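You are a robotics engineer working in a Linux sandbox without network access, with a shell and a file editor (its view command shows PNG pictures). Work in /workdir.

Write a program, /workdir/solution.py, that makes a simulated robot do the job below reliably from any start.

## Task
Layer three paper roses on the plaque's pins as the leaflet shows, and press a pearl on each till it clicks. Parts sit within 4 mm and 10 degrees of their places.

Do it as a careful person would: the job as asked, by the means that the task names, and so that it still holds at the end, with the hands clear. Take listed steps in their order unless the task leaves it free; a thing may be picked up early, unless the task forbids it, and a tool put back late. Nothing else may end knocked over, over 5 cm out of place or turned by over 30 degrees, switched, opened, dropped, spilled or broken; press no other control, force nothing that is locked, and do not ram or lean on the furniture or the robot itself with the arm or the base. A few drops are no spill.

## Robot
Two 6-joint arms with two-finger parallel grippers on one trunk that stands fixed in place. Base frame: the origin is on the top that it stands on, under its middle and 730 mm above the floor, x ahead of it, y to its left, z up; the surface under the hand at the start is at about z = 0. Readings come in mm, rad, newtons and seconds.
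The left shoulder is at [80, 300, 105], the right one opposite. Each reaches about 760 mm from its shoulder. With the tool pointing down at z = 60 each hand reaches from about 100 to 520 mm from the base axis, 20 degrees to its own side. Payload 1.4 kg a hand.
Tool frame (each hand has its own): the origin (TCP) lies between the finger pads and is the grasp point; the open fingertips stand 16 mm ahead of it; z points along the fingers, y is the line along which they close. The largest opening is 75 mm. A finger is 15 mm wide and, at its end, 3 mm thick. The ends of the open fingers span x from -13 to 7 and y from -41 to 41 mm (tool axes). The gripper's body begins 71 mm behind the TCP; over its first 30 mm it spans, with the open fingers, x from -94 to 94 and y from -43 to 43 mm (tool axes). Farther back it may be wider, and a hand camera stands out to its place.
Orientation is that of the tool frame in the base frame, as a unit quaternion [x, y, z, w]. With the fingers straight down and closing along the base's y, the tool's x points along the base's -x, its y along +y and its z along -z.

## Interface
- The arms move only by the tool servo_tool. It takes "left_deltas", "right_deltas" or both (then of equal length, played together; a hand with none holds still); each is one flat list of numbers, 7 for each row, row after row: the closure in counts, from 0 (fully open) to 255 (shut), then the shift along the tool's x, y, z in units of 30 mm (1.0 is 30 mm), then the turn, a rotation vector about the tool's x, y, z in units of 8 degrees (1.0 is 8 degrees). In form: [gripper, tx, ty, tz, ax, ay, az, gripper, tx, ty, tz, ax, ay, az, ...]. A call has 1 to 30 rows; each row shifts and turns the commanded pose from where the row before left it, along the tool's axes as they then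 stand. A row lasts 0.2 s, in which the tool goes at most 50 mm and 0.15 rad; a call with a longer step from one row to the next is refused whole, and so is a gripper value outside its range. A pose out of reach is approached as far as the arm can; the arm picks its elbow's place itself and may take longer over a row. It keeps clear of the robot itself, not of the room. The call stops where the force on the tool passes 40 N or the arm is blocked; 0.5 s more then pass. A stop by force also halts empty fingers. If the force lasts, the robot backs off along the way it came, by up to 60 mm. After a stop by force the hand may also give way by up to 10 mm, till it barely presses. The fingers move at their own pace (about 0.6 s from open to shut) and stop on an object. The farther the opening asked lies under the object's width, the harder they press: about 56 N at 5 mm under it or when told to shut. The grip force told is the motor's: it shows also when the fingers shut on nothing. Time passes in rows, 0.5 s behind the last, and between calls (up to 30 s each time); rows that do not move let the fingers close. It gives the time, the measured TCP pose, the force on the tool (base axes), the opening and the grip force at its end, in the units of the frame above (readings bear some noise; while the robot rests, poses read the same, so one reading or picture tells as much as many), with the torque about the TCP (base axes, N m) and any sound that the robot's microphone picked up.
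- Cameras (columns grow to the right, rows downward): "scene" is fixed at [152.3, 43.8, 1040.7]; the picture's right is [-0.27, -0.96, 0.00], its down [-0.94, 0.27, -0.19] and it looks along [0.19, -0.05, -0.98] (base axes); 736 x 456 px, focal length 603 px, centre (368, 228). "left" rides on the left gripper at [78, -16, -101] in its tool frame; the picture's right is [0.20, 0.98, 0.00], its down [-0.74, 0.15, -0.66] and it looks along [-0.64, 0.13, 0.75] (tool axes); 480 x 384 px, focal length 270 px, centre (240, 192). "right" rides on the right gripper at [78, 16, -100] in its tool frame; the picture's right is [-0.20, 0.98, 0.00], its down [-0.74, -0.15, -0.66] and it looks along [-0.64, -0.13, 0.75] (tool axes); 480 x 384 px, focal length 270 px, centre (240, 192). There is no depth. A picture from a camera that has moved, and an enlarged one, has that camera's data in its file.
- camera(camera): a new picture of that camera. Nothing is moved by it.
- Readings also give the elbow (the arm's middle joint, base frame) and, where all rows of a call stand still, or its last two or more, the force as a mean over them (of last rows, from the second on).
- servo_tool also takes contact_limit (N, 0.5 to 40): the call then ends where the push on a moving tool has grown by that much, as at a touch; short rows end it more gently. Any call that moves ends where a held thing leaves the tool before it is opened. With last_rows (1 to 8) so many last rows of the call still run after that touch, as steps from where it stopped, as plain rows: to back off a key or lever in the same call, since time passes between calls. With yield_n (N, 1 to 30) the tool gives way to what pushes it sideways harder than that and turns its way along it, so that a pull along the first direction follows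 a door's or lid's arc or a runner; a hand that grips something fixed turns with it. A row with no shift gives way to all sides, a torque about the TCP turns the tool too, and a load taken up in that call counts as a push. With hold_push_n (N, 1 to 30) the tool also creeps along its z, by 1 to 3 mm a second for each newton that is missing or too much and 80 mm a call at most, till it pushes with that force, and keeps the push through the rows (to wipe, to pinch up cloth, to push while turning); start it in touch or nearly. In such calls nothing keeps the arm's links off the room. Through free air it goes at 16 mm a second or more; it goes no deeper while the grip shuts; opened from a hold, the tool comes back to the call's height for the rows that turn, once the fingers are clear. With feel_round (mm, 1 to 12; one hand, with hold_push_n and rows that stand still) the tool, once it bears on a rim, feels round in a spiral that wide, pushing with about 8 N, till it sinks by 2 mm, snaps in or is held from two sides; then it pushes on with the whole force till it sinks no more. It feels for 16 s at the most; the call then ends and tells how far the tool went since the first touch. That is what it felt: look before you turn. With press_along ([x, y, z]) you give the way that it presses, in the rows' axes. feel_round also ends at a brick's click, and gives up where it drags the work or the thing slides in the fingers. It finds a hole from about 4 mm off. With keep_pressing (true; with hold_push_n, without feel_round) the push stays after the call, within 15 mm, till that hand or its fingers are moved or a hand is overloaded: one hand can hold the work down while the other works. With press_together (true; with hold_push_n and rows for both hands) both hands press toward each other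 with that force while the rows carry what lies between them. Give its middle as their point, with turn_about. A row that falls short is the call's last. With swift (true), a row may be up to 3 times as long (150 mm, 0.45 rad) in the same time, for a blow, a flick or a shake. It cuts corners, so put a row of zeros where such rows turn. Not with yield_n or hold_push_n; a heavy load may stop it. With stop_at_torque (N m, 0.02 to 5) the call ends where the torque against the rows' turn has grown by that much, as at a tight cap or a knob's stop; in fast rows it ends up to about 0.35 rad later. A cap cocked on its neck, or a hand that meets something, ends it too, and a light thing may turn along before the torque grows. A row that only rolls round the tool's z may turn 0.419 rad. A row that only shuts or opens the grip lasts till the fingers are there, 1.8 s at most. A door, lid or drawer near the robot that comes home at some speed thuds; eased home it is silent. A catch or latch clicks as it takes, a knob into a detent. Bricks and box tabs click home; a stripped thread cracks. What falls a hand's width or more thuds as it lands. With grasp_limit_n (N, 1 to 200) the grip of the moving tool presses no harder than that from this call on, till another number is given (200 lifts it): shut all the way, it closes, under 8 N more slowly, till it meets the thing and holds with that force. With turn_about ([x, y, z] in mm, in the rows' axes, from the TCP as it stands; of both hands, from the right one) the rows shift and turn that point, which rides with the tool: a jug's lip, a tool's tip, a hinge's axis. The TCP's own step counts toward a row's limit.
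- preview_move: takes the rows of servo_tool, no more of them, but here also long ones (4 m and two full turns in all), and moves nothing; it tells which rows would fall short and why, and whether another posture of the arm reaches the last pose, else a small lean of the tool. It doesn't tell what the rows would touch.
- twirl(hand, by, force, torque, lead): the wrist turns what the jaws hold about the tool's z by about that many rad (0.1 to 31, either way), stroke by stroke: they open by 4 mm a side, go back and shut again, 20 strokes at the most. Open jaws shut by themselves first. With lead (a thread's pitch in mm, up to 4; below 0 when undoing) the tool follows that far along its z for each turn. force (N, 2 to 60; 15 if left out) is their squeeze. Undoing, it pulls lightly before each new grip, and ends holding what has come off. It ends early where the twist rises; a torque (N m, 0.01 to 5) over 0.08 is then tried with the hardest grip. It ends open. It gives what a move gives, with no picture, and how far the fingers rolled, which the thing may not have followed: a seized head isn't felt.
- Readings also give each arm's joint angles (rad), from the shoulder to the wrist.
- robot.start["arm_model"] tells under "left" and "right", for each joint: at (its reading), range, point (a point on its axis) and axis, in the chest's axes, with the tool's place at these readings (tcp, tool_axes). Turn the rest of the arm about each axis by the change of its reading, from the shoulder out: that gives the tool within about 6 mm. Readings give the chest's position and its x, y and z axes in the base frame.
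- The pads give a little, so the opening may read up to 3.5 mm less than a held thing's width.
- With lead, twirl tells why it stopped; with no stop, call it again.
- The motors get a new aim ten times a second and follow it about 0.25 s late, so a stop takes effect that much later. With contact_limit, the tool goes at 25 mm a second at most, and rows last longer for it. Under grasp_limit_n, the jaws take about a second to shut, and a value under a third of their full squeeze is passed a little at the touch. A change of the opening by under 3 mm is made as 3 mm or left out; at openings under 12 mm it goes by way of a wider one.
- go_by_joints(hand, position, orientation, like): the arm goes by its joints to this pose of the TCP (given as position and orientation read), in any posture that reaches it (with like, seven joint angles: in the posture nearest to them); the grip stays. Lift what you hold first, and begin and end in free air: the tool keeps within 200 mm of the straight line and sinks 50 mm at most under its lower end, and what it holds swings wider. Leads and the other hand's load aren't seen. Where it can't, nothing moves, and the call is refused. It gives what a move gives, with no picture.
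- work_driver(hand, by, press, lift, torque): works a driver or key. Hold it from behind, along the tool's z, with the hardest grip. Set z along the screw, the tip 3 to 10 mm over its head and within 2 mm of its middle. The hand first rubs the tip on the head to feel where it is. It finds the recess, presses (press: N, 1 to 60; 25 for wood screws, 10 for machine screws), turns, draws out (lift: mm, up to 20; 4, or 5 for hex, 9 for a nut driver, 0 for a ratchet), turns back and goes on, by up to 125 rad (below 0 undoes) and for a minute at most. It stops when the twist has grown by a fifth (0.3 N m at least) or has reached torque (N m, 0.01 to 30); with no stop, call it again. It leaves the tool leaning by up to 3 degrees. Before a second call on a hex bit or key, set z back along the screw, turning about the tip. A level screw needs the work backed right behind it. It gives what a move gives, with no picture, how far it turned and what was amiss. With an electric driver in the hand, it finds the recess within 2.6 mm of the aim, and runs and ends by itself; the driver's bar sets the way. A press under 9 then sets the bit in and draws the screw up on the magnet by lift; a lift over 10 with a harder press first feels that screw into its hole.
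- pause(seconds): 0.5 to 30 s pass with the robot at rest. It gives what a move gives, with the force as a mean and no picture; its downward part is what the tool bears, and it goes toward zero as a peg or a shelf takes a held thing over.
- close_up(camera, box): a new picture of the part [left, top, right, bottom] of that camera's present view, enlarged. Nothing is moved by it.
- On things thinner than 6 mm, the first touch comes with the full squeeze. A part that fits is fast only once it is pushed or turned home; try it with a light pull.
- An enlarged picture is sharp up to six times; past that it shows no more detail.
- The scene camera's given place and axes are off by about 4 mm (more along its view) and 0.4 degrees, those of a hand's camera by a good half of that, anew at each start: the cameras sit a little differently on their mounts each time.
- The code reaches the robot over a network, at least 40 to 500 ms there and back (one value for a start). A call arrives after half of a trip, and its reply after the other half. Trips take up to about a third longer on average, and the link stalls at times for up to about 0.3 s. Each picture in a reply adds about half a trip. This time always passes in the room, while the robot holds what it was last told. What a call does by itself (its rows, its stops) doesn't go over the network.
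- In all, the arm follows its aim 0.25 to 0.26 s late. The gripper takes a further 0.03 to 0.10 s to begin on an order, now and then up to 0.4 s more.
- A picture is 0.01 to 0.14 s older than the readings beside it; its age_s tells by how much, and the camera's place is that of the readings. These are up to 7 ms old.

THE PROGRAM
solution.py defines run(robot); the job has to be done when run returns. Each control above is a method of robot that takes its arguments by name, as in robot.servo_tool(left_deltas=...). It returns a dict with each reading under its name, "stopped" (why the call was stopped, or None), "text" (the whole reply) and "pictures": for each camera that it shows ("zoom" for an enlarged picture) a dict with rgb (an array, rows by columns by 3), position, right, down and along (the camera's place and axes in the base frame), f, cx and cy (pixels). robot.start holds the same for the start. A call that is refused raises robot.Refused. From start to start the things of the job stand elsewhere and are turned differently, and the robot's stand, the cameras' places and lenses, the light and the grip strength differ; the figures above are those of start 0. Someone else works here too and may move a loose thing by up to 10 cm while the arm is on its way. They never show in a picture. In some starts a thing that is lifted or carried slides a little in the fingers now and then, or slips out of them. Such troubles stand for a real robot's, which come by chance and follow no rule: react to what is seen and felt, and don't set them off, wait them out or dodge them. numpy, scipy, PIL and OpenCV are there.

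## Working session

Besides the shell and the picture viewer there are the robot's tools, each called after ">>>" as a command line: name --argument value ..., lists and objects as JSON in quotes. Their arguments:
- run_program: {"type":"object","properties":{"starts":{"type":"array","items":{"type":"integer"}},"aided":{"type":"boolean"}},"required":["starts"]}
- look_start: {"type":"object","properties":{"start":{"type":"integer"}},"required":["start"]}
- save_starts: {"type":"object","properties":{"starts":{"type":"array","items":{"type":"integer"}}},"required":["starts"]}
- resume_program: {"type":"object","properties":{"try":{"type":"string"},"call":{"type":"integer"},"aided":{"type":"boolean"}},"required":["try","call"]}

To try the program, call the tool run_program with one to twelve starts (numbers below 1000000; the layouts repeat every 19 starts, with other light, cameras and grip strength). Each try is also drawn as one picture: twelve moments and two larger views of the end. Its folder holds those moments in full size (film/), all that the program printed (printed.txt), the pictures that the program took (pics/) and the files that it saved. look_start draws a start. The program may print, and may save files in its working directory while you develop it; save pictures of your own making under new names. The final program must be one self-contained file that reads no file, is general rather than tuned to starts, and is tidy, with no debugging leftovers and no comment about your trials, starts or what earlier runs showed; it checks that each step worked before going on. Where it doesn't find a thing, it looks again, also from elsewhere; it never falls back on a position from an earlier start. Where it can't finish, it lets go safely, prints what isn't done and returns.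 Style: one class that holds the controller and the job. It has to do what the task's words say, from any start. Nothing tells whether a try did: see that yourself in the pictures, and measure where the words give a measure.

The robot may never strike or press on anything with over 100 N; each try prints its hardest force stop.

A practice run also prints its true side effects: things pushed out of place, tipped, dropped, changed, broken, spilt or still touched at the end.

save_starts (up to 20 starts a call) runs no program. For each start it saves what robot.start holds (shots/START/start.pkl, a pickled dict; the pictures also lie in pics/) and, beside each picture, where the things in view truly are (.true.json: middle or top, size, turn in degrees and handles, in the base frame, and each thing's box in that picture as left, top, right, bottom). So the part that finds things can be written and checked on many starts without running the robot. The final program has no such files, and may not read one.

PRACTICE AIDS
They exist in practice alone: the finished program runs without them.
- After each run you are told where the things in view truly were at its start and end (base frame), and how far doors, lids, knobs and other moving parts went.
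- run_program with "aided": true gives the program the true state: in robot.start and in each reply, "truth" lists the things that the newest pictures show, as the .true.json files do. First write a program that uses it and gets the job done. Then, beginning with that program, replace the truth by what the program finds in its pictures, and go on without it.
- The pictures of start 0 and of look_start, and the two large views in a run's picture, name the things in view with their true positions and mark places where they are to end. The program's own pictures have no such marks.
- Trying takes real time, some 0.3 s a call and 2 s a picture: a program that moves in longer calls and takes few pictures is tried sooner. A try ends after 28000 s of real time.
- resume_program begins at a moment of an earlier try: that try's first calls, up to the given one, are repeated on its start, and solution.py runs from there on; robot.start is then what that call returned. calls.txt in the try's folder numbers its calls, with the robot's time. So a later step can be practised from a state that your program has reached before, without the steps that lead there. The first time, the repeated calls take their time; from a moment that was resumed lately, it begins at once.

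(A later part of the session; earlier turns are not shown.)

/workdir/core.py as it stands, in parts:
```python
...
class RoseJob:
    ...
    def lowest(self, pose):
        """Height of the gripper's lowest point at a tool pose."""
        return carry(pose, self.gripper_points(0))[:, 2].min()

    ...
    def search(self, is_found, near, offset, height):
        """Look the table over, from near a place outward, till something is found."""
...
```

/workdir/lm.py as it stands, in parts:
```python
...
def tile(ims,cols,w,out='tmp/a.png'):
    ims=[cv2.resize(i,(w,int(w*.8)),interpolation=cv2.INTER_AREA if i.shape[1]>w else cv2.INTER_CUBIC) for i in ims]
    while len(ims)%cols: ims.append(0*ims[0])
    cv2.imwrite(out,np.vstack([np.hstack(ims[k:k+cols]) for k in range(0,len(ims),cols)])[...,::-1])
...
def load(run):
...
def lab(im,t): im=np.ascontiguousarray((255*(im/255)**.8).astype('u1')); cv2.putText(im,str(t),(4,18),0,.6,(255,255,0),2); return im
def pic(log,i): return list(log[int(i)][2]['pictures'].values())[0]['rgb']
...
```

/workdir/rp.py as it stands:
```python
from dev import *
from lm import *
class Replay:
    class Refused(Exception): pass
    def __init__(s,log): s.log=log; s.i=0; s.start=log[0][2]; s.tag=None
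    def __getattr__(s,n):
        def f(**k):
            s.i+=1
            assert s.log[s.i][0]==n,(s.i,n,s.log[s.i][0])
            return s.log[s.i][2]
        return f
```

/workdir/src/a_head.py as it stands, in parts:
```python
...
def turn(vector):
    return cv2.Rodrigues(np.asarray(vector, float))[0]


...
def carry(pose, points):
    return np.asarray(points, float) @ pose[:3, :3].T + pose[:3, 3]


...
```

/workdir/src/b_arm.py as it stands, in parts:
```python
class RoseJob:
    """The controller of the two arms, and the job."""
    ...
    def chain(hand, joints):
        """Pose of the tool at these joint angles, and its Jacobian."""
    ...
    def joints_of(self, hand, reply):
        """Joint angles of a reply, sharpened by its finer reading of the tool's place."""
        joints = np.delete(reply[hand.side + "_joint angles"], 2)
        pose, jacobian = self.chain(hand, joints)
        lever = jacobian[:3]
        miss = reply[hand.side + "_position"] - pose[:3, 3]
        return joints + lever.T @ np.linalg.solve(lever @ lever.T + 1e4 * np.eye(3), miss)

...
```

```bash
cd /workdir && grep -n "=====" runs/024_start6/out.txt | tr '\n' ' '; sed -n 17,110p runs/024_start6/out.txt | cut -c1-200
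```

```text
17:[ 77   169] ===== leaf 0 31:[144   277] ===== leaf 1 42:[193   361] ===== leaf 2 53:[235   429] ===== large 0 77:[470   954] ===== large 1 88:[520  1030] ===== large 2 99:[558  1089] ===== medium 1 110:[613  1181] ===== medium 2 121:[655  1253] ===== small 1 132:[685  1300] ===== small 2 143:[740  1391] ===== pearl 1 184:[887  1693] ===== pearl 2 [ 77   169] ===== leaf 0
[ 77   169] plan leaf green [167.7 473.7  16. ] tilt 0 az 180 n1 q[1.   0.98 0.1  0.  ] | left head 60 (bear 59 r 195) lean 0 end None crowd 0.0 0.4s
[ 82   184]   inspect True leaf green [167.7 474.   16. ] tilt 0 az 0 n2 q[0.99 0.97 0.02 0.  ]
[101   212]   centred 17 calls; aim [ 0.5  0.  20. ] at [-0.23  1.17 19.47] moved [-0.63  0.3 ] clarity 3.62
[102   217]   grip opening 57.6 tipz 12.48 moved [-0.83  0.8   0.39]
[104   217]   hold [-0.24 -1.33 17.5 ] rise 1.84 push -1.93 clarity 3.48
[117   235]   centred 12 calls; aim [ 0.5   0.12 20.  ] at [-0.19 -0.07 19.34] moved [ 1.96 -1.1 ] clarity 3.72
[118   240]   grip opening 57.3 tipz 12.34 moved [-0.77  0.35  0.44]
[120   240]   hold [-0.23 -0.39 19.01] rise 0.48 push -0.22 clarity 3.33
[124   250]   check [ 0.08 -0.12] base-pin [-0.27  1.95  9.53] axis [ 0.17 -0.5 ] open 57.3
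[130   259]   lined 5 calls [ 1.51 -1.58  5.22] plaque [219.93 110.34   0.01]
[137   269]   sunk 7 calls 0.01 r 205.43
[139   269]   check [0.03 0.41] base-pin [-2.47  1.58 -4.94] axis [ 3.41 -2.23] open 56.7
[144   277]   seated True (-2.25, np.float64(1.8931428034782394))
[144   277] ===== leaf 1
[144   277] plan leaf green [398.  -78.8  16. ] tilt 0 az 180 n1 q[0.99 0.99 0.06 0.  ] | right head 30 (bear 31 r 415) lean 12 end None crowd 0.0 0.4s
[149   293]   inspect True leaf green [398.1 -78.9  16. ] tilt 0 az 0 n2 q[1.   0.97 0.01 0.  ]
[162   314]   centred 8 calls; aim [ 3.83  0.   19.76] at [ 4.99 -0.02 18.18] moved [0.25 0.07] clarity 2.73
[163   319]   grip opening 56.7 tipz 12.16 moved [-0.6   0.23  0.03]
[165   319]   hold [ 4.97 -0.47 17.86] rise 0.42 push -0.29 clarity 2.72
[168   326]   check [ 0.04 -0.04] base-pin [ 0.04 -1.72  6.4 ] axis [-0.22  0.41] open 56.7
[178   340]   lined 9 calls [0.5  0.36 6.37] plaque [219.93 110.67  -0.1 ]
[186   352]   sunk 8 calls -2.9 r 448.64
[188   352]   check [-0.04  0.2 ] base-pin [ -0.37  -1.25 -10.2 ] axis [0.69 1.89] open 56.7
[193   361]   seated True (-0.75, np.float64(2.878779965602159))
[193   361] ===== leaf 2
[193   361] plan leaf green [ 171.  -202.6   16. ] tilt 0 az 0 n1 q[1.   0.99 0.08 0.  ] | right head -10 (bear 34 r 156) lean 0 end None crowd 0.0 0.3s
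[197   369]   inspect True leaf green [ 169.9 -203.1   16. ] tilt 0 az -180 n2 q[1.   0.97 0.01 0.  ]
[208   387]   centred 8 calls; aim [ 0.5  -0.23 20.  ] at [-0.03  0.08 20.42] moved [0.21 0.11] clarity 3.15
[209   392]   grip opening 57.0 tipz 13.42 moved [-0.14  0.33 -0.15]
[211   392]   hold [-0.19 -0.31 20.45] rise 0.0 push -0.06 clarity 3.1
[214   400]   check [-0.05 -0.02] base-pin [ 1.01  0.15 14.22] axis [-0.42 -0.29] open 57.0
[221   410]   lined 5 calls [0.2  1.08 3.95] plaque [219.97 110.75   0.01]
[228   421]   sunk 7 calls 0.27 r 379.58
[230   421]   check [-0.02  0.02] base-pin [-0.3  -0.03 -5.09] axis [1.22 1.84] open 57.0
[235   429]   seated True (-0.5, np.float64(2.5263606853860425))
[235   429] ===== large 0
[235   429] plan large pink [ 328.1 -248.3   16. ] tilt 0 az 0 n1 q[1.   0.98 0.01 0.  ] | right head 10 (bear 8 r 289) lean 8 end 8 crowd 0.0 5.8s
[239   443]   inspect True large pink [ 328.2 -248.3   16. ] tilt 0 az -180 n2 q[1.   0.98 0.   0.  ]
[243   455]   grip opening 45.3 tipz 13.21 moved [ 0.19 -0.    0.1 ]
[243   455]   put_down
[252   473]    found large pink [346.7  70.3  16. ] tilt 0 az 0 n1 q[1.   0.98 0.   0.  ] 
[252   473]   put at [344.78  71.46  16.75]
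[252   473] plan large pink [346.7  70.3  16. ] tilt 0 az 0 n1 q[1.   0.98 0.   0.  ] | left head -40 (bear -40 r 366) lean 0 end None crowd 0.0 0.3s
[258   493]   inspect True large pink [346.5  70.6  16. ] tilt 0 az 0 n2 q[0.99 0.98 0.01 0.  ]
[266   505]   centred 6 calls; aim [ 0.5 -0.2 20. ] at [-1.06 -0.07 20.56] moved [-0.16 -0.58] clarity 2.9
[267   510]   grip opening 45.6 tipz 13.56 moved [ 0.09 -0.55  0.16]
[269   510]   hold [-1.07 -0.03 20.53] rise 0.0 push 0.05 clarity 2.82
[272   516]   check [ 0.02 -0.06] base-pin [0.04 0.14 6.45] axis [ 0.26 -0.18] open 45.6
[277   523]   lined 5 calls [ 1.97 -1.06  5.96] plaque [219.96 110.29  -0.01]
[284   534]   sunk 7 calls -1.8 r 206.28
[286   534]   check [ 0.05 -0.  ] base-pin [ 0.12  0.3  -7.21] axis [ 2.73 -1.85] open 45.6
[291   541]   seated False (-5.0, np.float64(2.8570533415134567))
[295   547]    found leaf green [198.9 219.1  30. ] tilt 176 az 106 n1 q[0.94 0.95 0.   0.  ] 
[336   641]   seated False (-5.0, np.float64(2.77562270718152))
[381   748]   seated False (-5.0, np.float64(2.9806723333005696))
[407   805]    unnamed ['pearl'] white [16. 40.  7.]
[410   810]    unnamed ['pearl'] white [17. 60.  7.]
[426   845]   seated False (-5.0, np.float64(2.978905555353264))
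[470   954]   seated False (-4.75, np.float64(2.978751173121038))
[470   954] ===== large 1
[470   954] plan large yellow [256.2 479.7  16. ] tilt 0 az 0 n1 q[0.99 0.98 0.08 0.  ] | left head 40 (bear 42 r 256) lean 0 end None crowd 0.0 0.3s
[474   963]   inspect True large yellow [255.9 479.7  16. ] tilt 0 az -180 n2 q[0.99 0.98 0.04 0.  ]
[487   980]   centred 11 calls; aim [ 0.5  -0.11 20.  ] at [-0.14 -0.28 19.89] moved [0.26 0.5 ] clarity 2.97
[488   985]   grip opening 45.9 tipz 12.89 moved [-0.3   0.45  0.09]
[490   985]   hold [-0.07 -0.31 19.56] rise 0.32 push -0.02 clarity 2.87
[494   995]   check [ 0.08 -0.07] base-pin [-3.8   1.59  7.51] axis [ 0.45 -0.43] open 45.9
[507  1013]   lined 11 calls [ 0.31 -1.27  5.  ] plaque [219.9  110.11   0.06]
[513  1022]   sunk 6 calls -1.22 r 264.6
[515  1022]   check [0.04 0.04] base-pin [-0.52  0.1  -6.43] axis [ 1.09 -1.82] open 45.9
[520  1030]   seated True (-0.75, np.float64(3.3491803859496967))
[520  1030] ===== large 2
[520  1030] plan large teal [403.9 130.5  16. ] tilt 0 az 180 n1 q[0.99 0.99 0.11 0.  ] | left head -70 (bear -28 r 380) lean 0 end None crowd 0.0 0.3s
[524  1037]   inspect True large teal [404.7 130.   16. ] tilt 0 az -0 n2 q[1.   0.97 0.   0.  ]
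[535  1055]   centred 8 calls; aim [ 0.5  -0.21 20.  ] at [-1.2  -0.25 20.46] moved [-0.56 -0.12] clarity 2.72
[536  1060]   grip opening 46.2 tipz 13.45 moved [ 0.23 -0.48  0.76]
[538  1060]   hold [-1.25  0.23 19.99] rise 0.5 push 0.31 clarity 2.72
[541  1066]   check [ 0.02 -0.09] base-pin [-1.17  3.26  6.23] axis [ 0.05 -0.36] open 46.2
[545  1072]   lined 3 calls [ 0.26 -1.13  5.55] plaque [219.84 110.13   0.08]
[551  1081]   sunk 6 calls -1.85 r 313.9
[553  1081]   check [-0.04  0.23] base-pin [-0.42  0.27 -7.58] axis [ 1.13 -1.2 ] open 46.2
[558  1089]   seated True (-0.75, np.float64(2.874198360994429))
[558  1089] ===== medium 1
[558  1089] plan medium yellow [ 410.1 -167.3   16. ] tilt 0 az -180 n1 q[1.   0.98 0.   0.  ] | right head 20 (bear 18 r 388) lean 12 end None crowd 0.0 0.3s
[564  1108]   inspect True medium yellow [ 410.2 -167.1   16. ] tilt 0 az 0 n2 q[1.   0.98 0.   0.  ]
[585  1139]   centred 17 calls; aim [ 3.83 -0.27 19.76] at [ 2.51 -0.08 19.68] moved [0.23 0.2 ] clarity 2.5
[586  1144]   grip opening 35.7 tipz 13.09 moved [-0.35  0.   -0.15]
[588  1144]   hold [ 2.56 -0.59 19.29] rise 0.55 push -0.31 clarity 2.51
[591  1152]   check [0.01 0.02] base-pin [ 1.56 -3.11 10.01] axis [-0.36  0.52] open 35.7
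[600  1165]   lined 7 calls [0.42 0.28 6.38] plaque [219.88 110.83  -0.1 ]
[606  1174]   sunk 6 calls 0.29 r 446.65
[608  1174]   check [-0.   -0.04] base-pin [ 0.12 -0.78 -5.72] axis [1.18 1.51] open 35.7
[613  1181]   seated True (-1.0, np.float64(3.805245880945894))
[613  1181] ===== medium 2
```

```bash
cd /workdir && sed -n 143,260p runs/024_start6/out.txt | cut -c1-200; python - <<'E'
from rp import *
log=load('024_start6')
for i in range(124,145): print(i,log[i][0],log[i][1].get('view',{}).get('why',''),end='; ')
tile([lab(pic(log,i),i) for i in (123,124,138,139,143,144,290,291) if log[i][2]['pictures']],4,320)
E
```

```text
[740  1391] ===== pearl 1
[740  1391] plan pearl white [416.1 288.7  15.9] tilt 90 az -104 n1 q[0.99 0.94 0.   0.89] | left head -100 (bear -3 r 349) lean -40 end 40 crowd 0.0 0.5s
[747  1412]   inspect True pearl white [413.1 289.9  15.9] tilt 90 az -109 n1 q[0.99 0.82 0.   0.87]
[753  1427]   grip opening 4.8 tipz 23.55 moved [ 1.04 -0.4   3.08]
[755  1431] TROUBLE RuntimeError('the fingers have missed it') ['grip', 'grip']
[755  1431] plan pearl white [319.3 -49.7  15.8] tilt 90 az -42 n1 q[0.99 0.95 0.   0.9 ] | right head -40 (bear 41 r 367) lean -40 end 40 crowd 0.0 0.3s
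[761  1448]   inspect True pearl white [320.7 -47.7  15.8] tilt 90 az -40 n1 q[0.99 0.84 0.   0.89]
[763  1454]    !! servo_tool None ['the right forearm leant on something, up to 9 N']
[764  1456]    !! servo_tool None ['the right forearm leant on something, up to 5 N']
[766  1460]    !! servo_tool None ['the right forearm leant on something, up to 5 N']
[767  1464]   grip opening 11.4 tipz 20.05 moved [-0.22  0.02  0.41]
[767  1464]   put_down
[775  1482]   put at [146.1  -57.41  16.71]
[775  1482] plan pearl white [402.3   6.3  15.8] tilt 90 az -40 n1 q[0.99 0.97 0.   0.92] | left head -130 (bear -42 r 450) lean -15 end -15 crowd 0.0 1.7s
[782  1506]   inspect True pearl white [403.8   8.2  15.8] tilt 90 az -40 n1 q[0.98 0.89 0.   0.92]
[788  1521]   grip opening 17.7 tipz 11.51 moved [0.42 0.42 0.02]
[788  1521]   put_down
[797  1540]    found pearl white [343.3 198.3  16. ] tilt 90 az 108 n1 q[0.99 0.98 0.   0.91] 
[798  1540]    unnamed ['small', 'pearl'] yellow [447. 277.   7.]
[798  1540]   put at [342.46 196.14  15.38]
[798  1540] plan pearl white [343.3 198.3  16. ] tilt 90 az 108 n1 q[0.99 0.98 0.   0.91] | left head -70 (bear -21 r 297) lean 40 end -40 crowd 0.0 0.6s
[803  1555]   inspect True pearl white [343.3 198.5  16. ] tilt 90 az 108 n1 q[0.99 0.93 0.   0.89]
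[806  1565]   grip opening 12.6 tipz 15.74 moved [-0.12  0.01  0.14]
[806  1565]   put_down
[815  1583]    found pearl white [321.  296.6  16. ] tilt 0 az -180 n1 q[0.99 0.7  0.   0.89] 
[815  1583]   put at [320.41 296.18  17.83]
[815  1583] plan pearl white [321.  296.6  16. ] tilt 0 az -180 n1 q[0.99 0.7  0.   0.89] | left head -20 (bear -2 r 254) lean 0 end None crowd 0.0 0.2s
[819  1593]    found pearl white [452.5 269.7   7. ] tilt 90 az -15 n1 q[0.76 0.93 0.   0.73] 
[820  1593]   inspect True pearl white [321.  296.7  16. ] tilt 0 az -0 n1 q[0.99 0.89 0.   0.88]
[828  1606]   centred 6 calls; aim [ 0.5  -0.21 23.5 ] at [ 0.55 -0.53 23.47] moved [-0.19 -0.13] clarity 3.81
[829  1611]   grip opening 12.6 tipz 16.47 moved [ 0.16 -0.56  0.28]
[831  1611]   hold [ 0.16 -0.02 23.53] rise 0.0 push 0.15 clarity 3.57
[834  1617]   check [-0.04 -0.1 ] base-pin [-1.09 -0.26  5.51] axis [ 0.4 -0.3] open 12.6
[857  1648]   lined 23 calls [ 0.77 -1.89  6.04] plaque [219.95 110.1    0.06]
[863  1657]   sunk 6 calls 0.47 r 265.92
[865  1660]   bore 22 [-0.64 -0.11 -1.36] clicked False
[867  1660]   check [-0.07 -0.05] base-pin [-0.4  -0.28 -6.36] axis [ 1.6  -2.01] open 12.6
[872  1668]   seated True 0.93
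[879  1679]   lined 5 calls [ 0.47 -0.65 16.37] plaque [219.86 110.05   0.05]
[886  1692]    !! servo_tool None ['heard: snap']
[887  1693]   bore 38 [-0.31  0.01 -1.19] clicked True
[887  1693] ===== pearl 2
[887  1693] plan pearl white [452.5 269.7   7. ] tilt 90 az -15 n1 q[0.76 0.93 0.   0.73] | left head -0 (bear -5 r 387) lean 40 end 40 crowd 105.7 0.4s
[892  1700]    found pearl white [431.8 270.3  16.6] tilt 137 az 12 n1 q[0.99 0.7  0.   0.79] 
[892  1700]   inspect False pearl white [442.2 273.5  10.8] tilt 151 az 34 n1 q[0.99 0.84 0.   0.68]
[892  1700] plan pearl white [431.8 270.3  16.6] tilt 137 az 12 n1 q[0.99 0.7  0.   0.79] | left head -0 (bear -6 r 366) lean 40 end 40 crowd 0.1 0.6s
[896  1709]   inspect False pearl white [443.2 273.   10.8] tilt 149 az 12 n1 q[0.99 0.81 0.   0.8 ]
[896  1709] plan pearl white [443.2 273.   10.8] tilt 149 az 12 n1 q[0.99 0.81 0.   0.8 ] | left head -0 (bear -5 r 377) lean 32 end 32 crowd 0.3 0.4s
[900  1716]   inspect True pearl white [441.1 273.   10.9] tilt 157 az 28 n1 q[0.99 0.86 0.   0.79]
[904  1728]   grip opening 12.6 tipz 5.15 moved [0.38 0.27 0.42]
[904  1728]   put_down
[912  1744]    unnamed ['small', 'pearl'] yellow [346. 277.  16.]
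[912  1744]   put at [344.   269.27  20.44]
[915  1752]    found pearl white [343.9 267.9  20. ] tilt 167 az 115 n1 q[0.98 0.82 0.   0.74] 
[915  1752] plan pearl white [343.9 267.9  20. ] tilt 167 az 115 n1 q[0.98 0.82 0.   0.74] | left head -40 (bear -8 r 279) lean 0 end 0 crowd 0.0 1.0s
[919  1762]   inspect True pearl white [343.8 267.3  20. ] tilt 179 az -168 n1 q[1.   0.88 0.   0.91]
[921  1770]   grip opening 12.9 tipz 11.07 moved [-0.14  0.12  0.18]
[921  1770]   put_down
[929  1784]    found pearl white [345.7 145.6  20. ] tilt 175 az 172 n1 q[0.99 0.87 0.   0.89] 
[929  1784]   put at [344.92 144.59  20.52]
[929  1784] plan pearl white [345.7 145.6  20. ] tilt 175 az 172 n1 q[0.99 0.87 0.   0.89] | left head -50 (bear -30 r 322) lean 0 end 0 crowd 0.0 1.6s
[933  1795]   inspect True pearl white [345.9 145.4  19.9] tilt 173 az 148 n1 q[1.   0.83 0.   0.89]
[937  1806]   grip opening 12.9 tipz 9.41 moved [ 0.18 -0.09  0.18]
[937  1806]   put_down
[947  1823]    found pearl white [344.9 144.7  20. ] tilt 178 az 148 n1 q[1.   0.88 0.   0.91] 
[947  1823]   put at [344.04 143.83  20.32]
[947  1823] plan pearl white [344.9 144.7  20. ] tilt 178 az 148 n1 q[1.   0.88 0.   0.91] | left head -40 (bear -30 r 321) lean 4 end 4 crowd 0.0 1.8s
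[951  1833]   inspect True pearl white [345.1 144.3  19.9] tilt 171 az -33 n1 q[1.   0.9  0.   0.82]
[954  1843]   grip opening 12.6 tipz 11.01 moved [0.09 0.09 0.18]
[954  1843]   put_down
[963  1855]    found pearl white [344.8 144.8  20. ] tilt 179 az 36 n1 q[0.99 0.9  0.   0.91] 
[963  1855]   put at [344.5  144.39  19.36]
[963  1855] plan pearl white [344.8 144.8  20. ] tilt 179 az 36 n1 q[0.99 0.9  0.   0.91] | left head -60 (bear -30 r 321) lean 4 end 4 crowd 0.0 0.9s
[967  1866]   inspect True pearl white [345.  144.6  20. ] tilt 177 az 133 n1 q[0.99 0.91 0.   0.9 ]
[971  1878]   grip opening 12.6 tipz 10.36 moved [-0.19  0.14 -0.11]
[971  1878]   put_down
[979  1891]    found pearl white [344.8 144.4  20. ] tilt 178 az 146 n1 q[1.   0.9  0.   0.91] 
[979  1891]   put at [343.71 144.16  21.44]
[979  1891] plan pearl white [344.8 144.4  20. ] tilt 178 az 146 n1 q[1.   0.9  0.   0.91] | left head 30 (bear -30 r 321) lean 12 end 12 crowd 0.0 1.1s
[984  1903]    found pearl white [350.6 149.8  15.9] tilt 90 az 42 n1 q[1.   0.64 0.   0.71] 
[984  1903]   inspect False pearl white [350.5 149.9  15.9] tilt 90 az 43 n1 q[1.   0.65 0.   0.68]
[984  1903] plan pearl white [350.6 149.8  15.9] tilt 90 az 42 n1 q[1.   0.64 0.   0.71] | left head -120 (bear -29 r 324) lean 32 end -40 crowd 0.0 0.5s
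[989  1918]   inspect False pearl white [344.5 144.4  20. ] tilt 178 az 159 n1 q[0.99 0.9  0.   0.9 ]
[989  1918] plan pearl white [344.5 144.4  20. ] tilt 178 az 159 n1 q[0.99 0.9  0.   0.9 ] | left head -30 (bear -30 r 321) lean 12 end 12 crowd 0.0 0.7s
[993  1929]   inspect True pearl white [344.5 144.5  20. ] tilt 177 az -10 n1 q[0.99 0.92 0.   0.89]
[996  1939]   grip opening 12.6 tipz 12.75 moved [ 0.06 -0.26  0.29]
[996  1939]   put_down
[1005  1952]    found pearl white [345.1 143.3  20. ] tilt 177 az 7 n1 q[0.99 0.92 0.   0.9 ] 
[1005  1952]   put at [345.51 144.    20.65]
[1005  1952] plan pearl white [345.1 143.3  20. ] tilt 177 az 7 n1 q[0.99 0.92 0.   0.9 ] | left head -40 (bear -30 r 322) lean 4 end 4 crowd 0.0 0.9s
[1009  1961]   inspect True pearl white [345.5 143.2  20. ] tilt 174 az 34 n1 q[0.98 0.89 0.   0.85]
[1012  1971]   grip opening 12.6 tipz 10.25 moved [0.07 0.1  0.13]
[1012  1971]   put_down
[1020  1985]    found pearl white [346.1 144.7  20. ] tilt 176 az 28 n1 q[0.99 0.84 0.   0.89] 
[1020  1985]   put at [344.93 144.31  21.57]
[1020  1985] plan pearl white [346.1 144.7  20. ] tilt 176 az 28 n1 q[0.99 0.84 0.   0.89] | left head -50 (bear -30 r 322) lean 24 end 24 crowd 0.0 0.4s
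[1024  1997]   inspect True pearl white [346.3 144.8  20. ] tilt 177 az 145 n1 q[1.   0.94 0.   0.91]
[1026  2005]   grip opening 12.9 tipz 14.23 moved [0.35 0.32 0.22]
[1026  2005]   put_down
[1034  2018]    found pearl white [344.  169.9  19.9] tilt 171 az 9 n1 q[0.99 0.94 0.   0.86] 
[1034  2018]   put at [343.56 169.12  20.53]
[1034  2018] plan pearl white [344.  169.9  19.9] tilt 171 az 9 n1 q[0.99 0.94 0.   0.86] | left head -40 (bear -26 r 309) lean 24 end 24 crowd 0.0 0.6s
[1038  2028]    unnamed ['pearl'] white [277.  91.  30.]
[1039  2028]   inspect True pearl white [344.1 169.7  20. ] tilt 178 az 99 n1 q[0.99 0.94 0.   0.9 ]
[1044  2042]   grip opening 12.9 tipz 14.22 moved [-0.    0.22  0.02]
[1044  2042]   put_down
[1052  2055]    found pearl white [344.8 196.6  20.1] tilt 163 az -8 n1 q[0.99 0.93 0.   0.82] 
[1052  2055]   put at [344.36 195.94  20.02]
[1052  2055] plan pearl white [344.8 196.6  20.1] tilt 163 az -8 n1 q[0.99 0.93 0.   0.82] | left head -40 (bear -22 r 299) lean -15 end -15 crowd 0.0 0.3s
[1056  2065]   inspect False pearl white [344.3 196.5  20. ] tilt 180 az 146 n1 q[1.   0.78 0.   0.91]
[1056  2065] plan pearl white [344.3 196.5  20. ] tilt 180 az 146 n1 q[1.   0.78 0.   0.91] | left head 20 (bear -22 r 298) lean 12 end 12 crowd 0.0 0.3s
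[1060  2074]   inspect True pearl white [344.2 196.5  20. ] tilt 179 az -133 n1 q[1.  0.8 0.  0.9]
[1062  2082]   grip opening 12.9 tipz 12.41 moved [ 0.12 -0.01  0.11]
[1062  2082]   put_down
[1071  2098]    found pearl white [345.2 144.5  19.9] tilt 173 az 142 n1 q[0.99 0.89 0.   0.89] 
[1071  2098]   put at [345.37 144.73  20.8 ]
[1071  2098] plan pearl white [345.2 144.5  19.9] tilt 173 az 142 n1 q[0.99 0.89 0.   0.89] | left head -10 (bear -30 r 322) lean -8 end -8 crowd 0.0 0.3s
[1076  2108]    found pearl white [345.  144.5  20. ] tilt 178 az -24 n1 q[0.99 0.77 0.   0.91] 
124 close_up slide; 125 servo_tool ; 126 camera ; 127 servo_tool ; 128 camera ; 129 servo_tool ; 130 camera ; 131 servo_tool ; 132 servo_tool ; 133 servo_tool ; 134 servo_tool ; 135 servo_tool ; 136 servo_tool ; 137 servo_tool ; 138 camera ; 139 close_up slide; 140 servo_tool ; 141 servo_tool ; 142 servo_tool ; 143 camera ; 144 close_up is_on_pin; 
```

View /workdir/tmp/a.png

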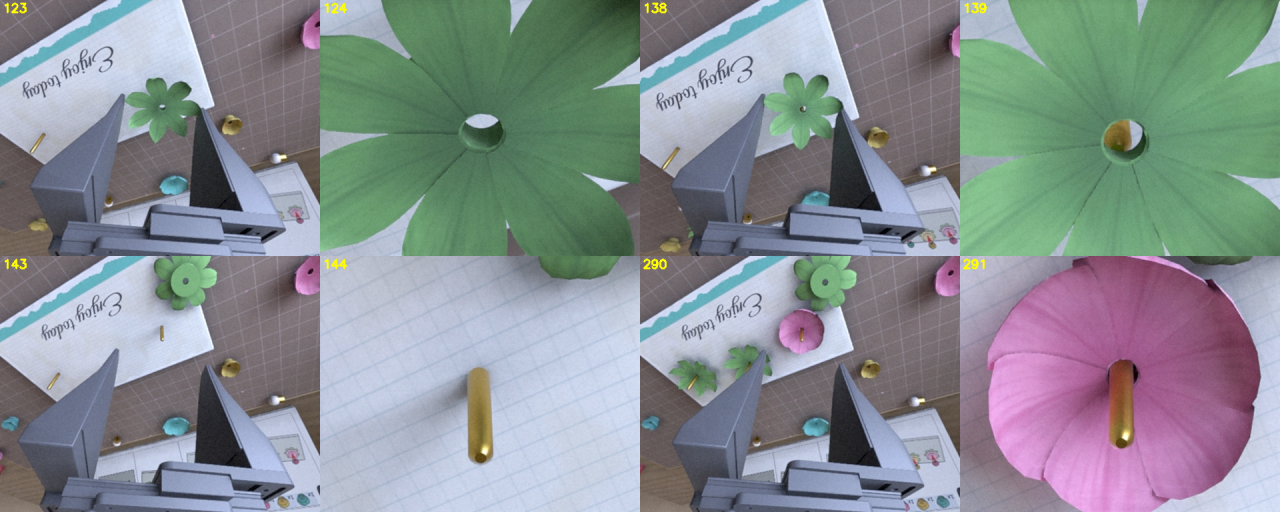

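```bash
cd /workdir && grep -h "leant\|rammed\|struck" runs/*/out.txt | sed 's/^\[[^]]*\]//' | cut -c1-120 | sort | uniq -c | sort -rn | head; grep -l "leant" runs/*/out.txt; cat > t80.py <<'E'
from rp import *
def jp(hand,joints):
    rotation, shift = np.eye(3), np.zeros(3); P=[]
    for axis, point, angle in zip(hand.axes, hand.points, joints - hand.zero):
        p=rotation @ point + shift; P.append(p); rotation = rotation @ turn(axis * angle); shift = p - rotation @ point
    return np.array(P)
if __name__=='__main__':
  log=load(sys.argv[1]); side=sys.argv[2]
  class Rb: start=log[0][2]
  J=RoseJob(Rb); H=J.hands[side]
  for i in range(int(sys.argv[3]),int(sys.argv[4])):
    n,k,r=log[i]
    if n!='servo_tool': continue
    q=J.joints_of(H,r); T=J.chain(H,q)[0]; P=jp(H,q)
    print(i,'q',q.round(3).tolist(),'tip',carry(T,(0,0,16)).round(1),'F',r[side+'_contact_force'],'w',P[3].round(),P[4].round(),P[5].round(),'low',J.lowest(T).round(1))
E
python t80.py 024_start6 left 127 142; python t80.py 024_start6 left 744 755; python t80.py 024_start6 right 758 770
```

```text
      2     !! servo_tool None ['the right forearm leant on something, up to 5 N']
      1     !! servo_tool None ['the right forearm leant on something, up to 9 N']
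runs/024_start6/out.txt
127 q [0.663, -0.022, 2.03, 1.091, 1.585, 0.084] tip [239.6 158.3  61.7] F [0.2, 0.6, 1.1] w [266. 139. 320.] [300. 113. 248.] [270. 136. 210.] low 61.4
129 q [0.664, -0.023, 2.031, 1.091, 1.587, 0.084] tip [239.5 158.7  61.7] F [-0.8, 0.8, 0.1] w [266. 139. 320.] [300. 113. 247.] [270. 137. 210.] low 61.4
131 q [0.663, -0.009, 2.032, 1.089, 1.585, 0.084] tip [238.9 158.8  58.4] F [-2.3, 2.2, -0.7] w [268. 137. 316.] [301. 112. 243.] [271. 136. 207.] low 58.2
132 q [0.665, 0.005, 2.032, 1.09, 1.585, 0.084] tip [237.9 159.2  55.5] F [-2.0, 2.0, 0.4] w [270. 135. 312.] [302. 110. 239.] [272. 135. 203.] low 55.4
133 q [0.663, 0.016, 2.033, 1.094, 1.585, 0.082] tip [236.8 160.5  53.3] F [-5.4, 3.3, 0.1] w [272. 134. 310.] [303. 110. 236.] [272. 135. 200.] low 53.3
134 q [0.664, 0.021, 2.034, 1.094, 1.584, 0.082] tip [236.3 160.8  52.1] F [-3.7, 2.4, 1.3] w [273. 133. 308.] [304. 109. 234.] [273. 134. 199.] low 52.1
135 q [0.663, 0.028, 2.033, 1.096, 1.585, 0.082] tip [235.8 161.4  51. ] F [-3.7, 3.2, 1.2] w [274. 133. 307.] [304. 109. 232.] [273. 134. 197.] low 50.9
136 q [0.664, 0.034, 2.034, 1.098, 1.584, 0.082] tip [235.  161.6  49.8] F [-3.5, 2.5, 1.6] w [275. 132. 305.] [305. 108. 230.] [273. 134. 196.] low 49.6
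137 q [0.662, 0.033, 2.033, 1.099, 1.584, 0.082] tip [235.3 162.   50.2] F [-1.5, 0.7, -0.2] w [275. 132. 305.] [305. 109. 231.] [273. 134. 196.] low 50.1
140 q [0.663, 0.032, 2.032, 1.1, 1.585, 0.082] tip [235.2 161.8  50.5] F [-0.7, 0.0, -1.3] w [275. 132. 306.] [305. 109. 231.] [273. 134. 196.] low 50.4
141 q [0.664, 0.015, 1.929, 1.224, 1.584, 0.082] tip [235.2 161.5  80.5] F [2.5, -1.7, 0.1] w [276. 131. 335.] [305. 108. 260.] [274. 133. 226.] low 80.3
744 q [0.475, 0.51, 1.73, 1.079, 2.217, -1.134] tip [414.4 276.8  41.6] F [-1.1, 1.9, 0.1] w [396. 127. 231.] [419. 115. 151.] [390. 154. 130.] low 38.9
745 q [0.475, 0.51, 1.73, 1.079, 2.217, -1.133] tip [414.4 276.9  41.6] F [-3.7, 2.3, -1.4] w [396. 127. 231.] [419. 115. 151.] [390. 154. 130.] low 38.9
748 q [0.485, 0.54, 1.775, 0.977, 2.244, -1.133] tip [419.  274.5  22.9] F [1.1, -1.5, 3.7] w [393. 124. 210.] [418. 111. 130.] [390. 151. 109.] low 20.0
749 q [0.487, 0.552, 1.766, 0.97, 2.264, -1.133] tip [423.1 274.3  23.4] F [-0.4, 0.2, 5.7] w [395. 123. 207.] [420. 109. 128.] [392. 150. 107.] low 18.0
750 q [0.49, 0.567, 1.752, 0.974, 2.278, -1.133] tip [426.2 273.2  23.2] F [-0.2, 0.7, 5.0] w [397. 120. 205.] [422. 107. 126.] [395. 148. 105.] low 16.0
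751 q [0.492, 0.58, 1.741, 0.981, 2.285, -1.127] tip [427.4 272.6  22.7] F [-0.3, 1.7, 4.8] w [399. 118. 203.] [423. 105. 124.] [396. 146. 104.] low 14.5
752 q [0.493, 0.594, 1.729, 0.991, 2.296, -1.115] tip [428.  273.3  22.2] F [0.8, 0.6, 4.8] w [402. 117. 200.] [425. 104. 121.] [397. 146. 101.] low 12.3
753 q [0.495, 0.592, 1.724, 0.998, 2.306, -1.112] tip [429.1 273.   25.4] F [-0.1, 1.0, 5.9] w [402. 116. 202.] [425. 103. 122.] [398. 145. 103.] low 14.1
754 q [0.494, 0.598, 1.729, 1.014, 2.295, -1.112] tip [424.2 274.6  22.2] F [0.9, 0.4, 4.3] w [402. 116. 199.] [423. 105. 119.] [395. 146. 101.] low 12.4
758 q [0.348, 0.757, 1.323, 1.483, 0.981, 0.955] tip [332.3 -61.4  53. ] F [-4.7, -2.5, -1.2] w [ 478. -148.  230.] [ 483. -146.  146.] [ 431. -144.  136.] low 50.1
759 q [0.347, 0.756, 1.323, 1.483, 0.981, 0.955] tip [332.7 -61.8  52.9] F [-5.2, -1.4, -0.1] w [ 478. -149.  230.] [ 483. -147.  147.] [ 432. -145.  136.] low 50.2
762 q [0.353, 0.81, 1.353, 1.407, 0.979, 0.949] tip [333.1 -59.2  24.2] F [-5.9, -2.3, 1.0] w [ 480. -145.  200.] [ 485. -143.  117.] [ 433. -141.  106.] low 20.7
763 q [0.35, 0.829, 1.344, 1.428, 0.97, 0.949] tip [331.3 -59.8  22.7] F [-8.1, -2.7, 0.9] w [ 483. -145.  194.] [ 486. -145.  110.] [ 433. -142.  102.] low 15.2
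764 q [0.349, 0.834, 1.336, 1.433, 0.958, 0.949] tip [332.4 -58.2  23.8] F [-4.5, -2.2, 2.0] w [ 485. -145.  194.] [ 487. -145.  110.] [ 435. -142.  102.] low 15.2
765 q [0.348, 0.837, 1.334, 1.438, 0.956, 0.949] tip [332.3 -58.4  24.1] F [-8.0, -1.2, 1.4] w [ 485. -146.  193.] [ 487. -145.  109.] [ 435. -143.  101.] low 14.9
766 q [0.347, 0.841, 1.327, 1.45, 0.951, 0.949] tip [331.9 -58.2  25.4] F [-4.0, -0.3, 3.9] w [ 486. -146.  193.] [ 487. -146.  109.] [ 435. -143.  102.] low 14.8
767 q [0.346, 0.843, 1.326, 1.455, 0.947, 0.948] tip [331.7 -58.1  26. ] F [-4.2, -0.2, 4.3] w [ 487. -146.  192.] [ 487. -146.  108.] [ 435. -143.  101.] low 14.5
768 q [0.798, -0.296, 2.257, 0.85, 0.976, -0.716] tip [170.9 -74.1  81.1] F [4.5, 1.4, 2.3] w [ 194. -162.  320.] [ 237. -118.  263.] [ 204. -124.  222.] low 76.4
769 q [0.846, -0.308, 2.484, 0.611, 0.984, -0.867] tip [160.2 -76.9  27.5] F [0.9, 2.1, -2.3] w [ 176. -169.  267.] [ 218. -122.  211.] [ 186. -129.  170.] low 22.9
```

```bash
cd /workdir && cat > t81.py <<'E'
import glob,re,numpy as np
rows=[]
for f in sorted(glob.glob('runs/02[2-9]_*/out.txt')):
    L=open(f).read().split('\n'); kind=None
    for n,l in enumerate(L):
        m=re.search(r'===== (\w+)',l)
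        if m: kind=m[1]
        m=re.search(r'check \[(.*?)\] base-pin \[(.*?)\]',l)
        if m and any(w in L[n-1] for w in('sunk','bore','plaque True')):
            s=np.array(m[1].split(),float); b=np.array(m[2].split(),float)
            nx=[x for x in L[n+1:n+4] if 'seated' in x or 'check' in x or 'TROUBLE' in x or '=====' in x][:1]
            res=nx[0].split(']',1)[1].strip()[:50] if nx else ''
            rows.append((f.split('/')[1],l[:5],kind,round(np.hypot(*s),2),round(np.hypot(*b[:2]),2),b[2],res))
ok=[r for r in rows if r[6].startswith(('seated True','====='))]
print(len(rows),len(ok)); print(np.percentile([r[4] for r in ok],[50,90,99,100]),np.percentile([r[3] for r in ok],[50,90,99,100]))
for r in rows:
    if r not in ok or r[4]>1.5 or r[3]>.7: print(*r)
s=[(f.split('/')[1],l) for f in sorted(glob.glob('runs/02[2-9]_*/out.txt')) for l in open(f) if 'seated' in l and '(' in l]
v=np.array([[float(x) for x in re.search(r'\((.*), np.float64\((.*?)\)',l).groups()] for _,l in s]); t=np.array(['True' in l for _,l in s])
print(np.percentile(v[t],[0,1,10,50,90,99,100],axis=0).T)
for (f,l),x in zip(s,v):
    if x[1]<2.2 or abs(x[0])>1.5: print(f,l.strip())
E
python t81.py
```

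```text
285 260
[0.38   0.674  1.1141 2.93  ] [0.08   0.21   0.4041 0.61  ]
022_start14 [385  large 0.25 0.32 -9.05 seated False (2.5, np.float64(3.151477256566446))
022_start14 [574  medium 0.09 0.19 -5.01 seated False (6.0, np.float64(4.296495124740498))
022_start16 [983  small 0.07 4.03 -1.64 check [ 0.02 -0.11] base-pin [-0.76  1.48  4.56] a
022_start16 [1026 small 0.1 3.72 -2.12 TROUBLE RuntimeError("it doesn't go on its pin") [
022_start32 [847  pearl 0.08 0.3 -0.32 check [-0.08  0.03] base-pin [ 0.66 -0.57  5.21] a
022_start32 [866  pearl 0.1 0.52 -0.28 TROUBLE RuntimeError("it doesn't go on its pin") [
022_start6 [161  leaf 0.6 1.81 5.84 
022_start6 [178  leaf 0.97 1.96 -1.72 check [1.2  0.26] base-pin [-0.43 -1.44  1.93] axi
022_start8 [145  leaf 0.29 4.32 0.83 check [0.29 0.03] base-pin [-0.07 -0.84 -7.72] axi
022_start8 [892  pearl 0.24 2.46 8.13 check [ 0.06 -0.18] base-pin [-0.16 -1.04 -5.6 ] a
022_start903 [215  leaf 0.1 3.27 6.79 check [ 0.03 -0.01] base-pin [-0.52 -0.17 -4.95] a
022_start903 [260  leaf 0.14 0.64 8.14 check [-0.    0.11] base-pin [ 0.01  0.48 -6.29] a
024_start18 [636  small 3.14 7.35 -6.04 check [0.11 3.5 ] base-pin [-0.35 -1.28  6.9 ] axi
024_start25 [151  leaf 0.03 2.38 5.08 
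024_start6 [139  leaf 0.41 2.93 -4.94 seated True (-2.25, np.float64(1.8931428034782394)
024_start6 [286  large 0.05 0.32 -7.21 seated False (-5.0, np.float64(2.8570533415134567)
024_start901 [186  leaf 0.14 1.25 9.53 check [0.01 0.01] base-pin [-0.14  0.06 -4.76] axi
024_start903 [1055 medium 3.63 2.77 -6.57 check [-1.33  2.87] base-pin [-3.15  2.75  4.8 ] a
024_start903 [1142 medium 0.12 4.1 -1.6 check [0.09 0.01] base-pin [-3.51  4.58  4.71] axi
024_start903 [1184 medium 0.08 3.63 -1.51 TROUBLE RuntimeError("it doesn't go on its pin") [
024_start903 [1271 medium 0.08 3.83 -1.71 check [-0.06 -0.07] base-pin [-0.83  3.89  4.25] a
024_start903 [1312 medium 0.08 3.71 -1.43 TROUBLE RuntimeError("it doesn't go on its pin") [
024_start903 [1457 medium 0.12 2.62 -1.53 check [-0.11 -0.05] base-pin [-4.47  4.21  8.9 ] a
024_start903 [1498 medium 0.09 3.6 -1.54 TROUBLE RuntimeError("it doesn't go on its pin") [
024_start907 [267  leaf 0.04 2.67 3.99 check [0.03 0.17] base-pin [-0.33 -0.52 -8.15] axi
024_start907 [805  medium 0.03 3.28 2.85 check [-0.03  0.16] base-pin [-0.16  0.19 -4.49] a
[[-2.25       -1.69       -1.         -0.5         0.          0.75
   1.25      ]
 [ 1.8931428   2.18759644  2.52862532  3.05750539  3.81834568  4.40269101
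   4.81721522]]
022_start14 [390   495]   seated False (2.5, np.float64(3.151477256566446))
022_start14 [579   758]   seated False (6.0, np.float64(4.296495124740498))
022_start16 [448   602]   seated False (-5.25, np.float64(3.2189098321931344))
022_start16 [1039  1526]   seated False (-5.25, np.float64(4.128880335351033))
022_start25 [263   372]   seated True (-2.0, np.float64(2.4605191288809714))
022_start25 [492   666]   seated True (-1.5, np.float64(2.1884753447486993))
022_start6 [193   365]   seated False (-3.75, np.float64(1.9288310365096542))
022_start8 [567   886]   seated False (-5.25, np.float64(3.9523077085043443))
022_start903 [856  1305]   seated False (-5.0, np.float64(3.4693406495086796))
022_start903 [904  1390]   seated False (-6.5, np.float64(4.258696670154329))
024_start16 [440   586]   seated False (-5.75, np.float64(3.1166547916122602))
024_start18 [651  1027]   seated False (-5.0, np.float64(3.2073040924213796))
024_start25 [131   224]   seated True (-0.25, np.float64(2.1714689608963123))
024_start25 [616   829]   seated True (-1.75, np.float64(2.7739626178710064))
024_start6 [144   277]   seated True (-2.25, np.float64(1.8931428034782394))
024_start6 [291   541]   seated False (-5.0, np.float64(2.8570533415134567))
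024_start6 [336   641]   seated False (-5.0, np.float64(2.77562270718152))
024_start6 [381   748]   seated False (-5.0, np.float64(2.9806723333005696))
024_start6 [426   845]   seated False (-5.0, np.float64(2.978905555353264))
024_start6 [470   954]   seated False (-4.75, np.float64(2.978751173121038))
024_start903 [249   474]   seated False (-3.25, np.float64(1.9297942720428554))
024_start903 [810  1268]   seated False (-6.0, np.float64(3.46728593241905))
024_start903 [856  1353]   seated False (-6.25, np.float64(3.4005119192997633))
024_start903 [935  1510]   seated False (-6.5, np.float64(3.4902019270137847))
024_start903 [980  1592]   seated False (-6.25, np.float64(3.487312925414848))
024_start903 [1071  1686]   seated False (-6.25, np.float64(3.316590356717676))
024_start903 [1196  1804]   seated False (-6.25, np.float64(3.3673003962959362))
024_start903 [1325  1926]   seated False (-6.0, np.float64(3.442919138418943))
024_start910 [537   806]   seated False (-5.0, np.float64(2.8882752203196382))
024_start910 [1224  1890]   seated True (-0.25, np.float64(2.1873188901082363))
```

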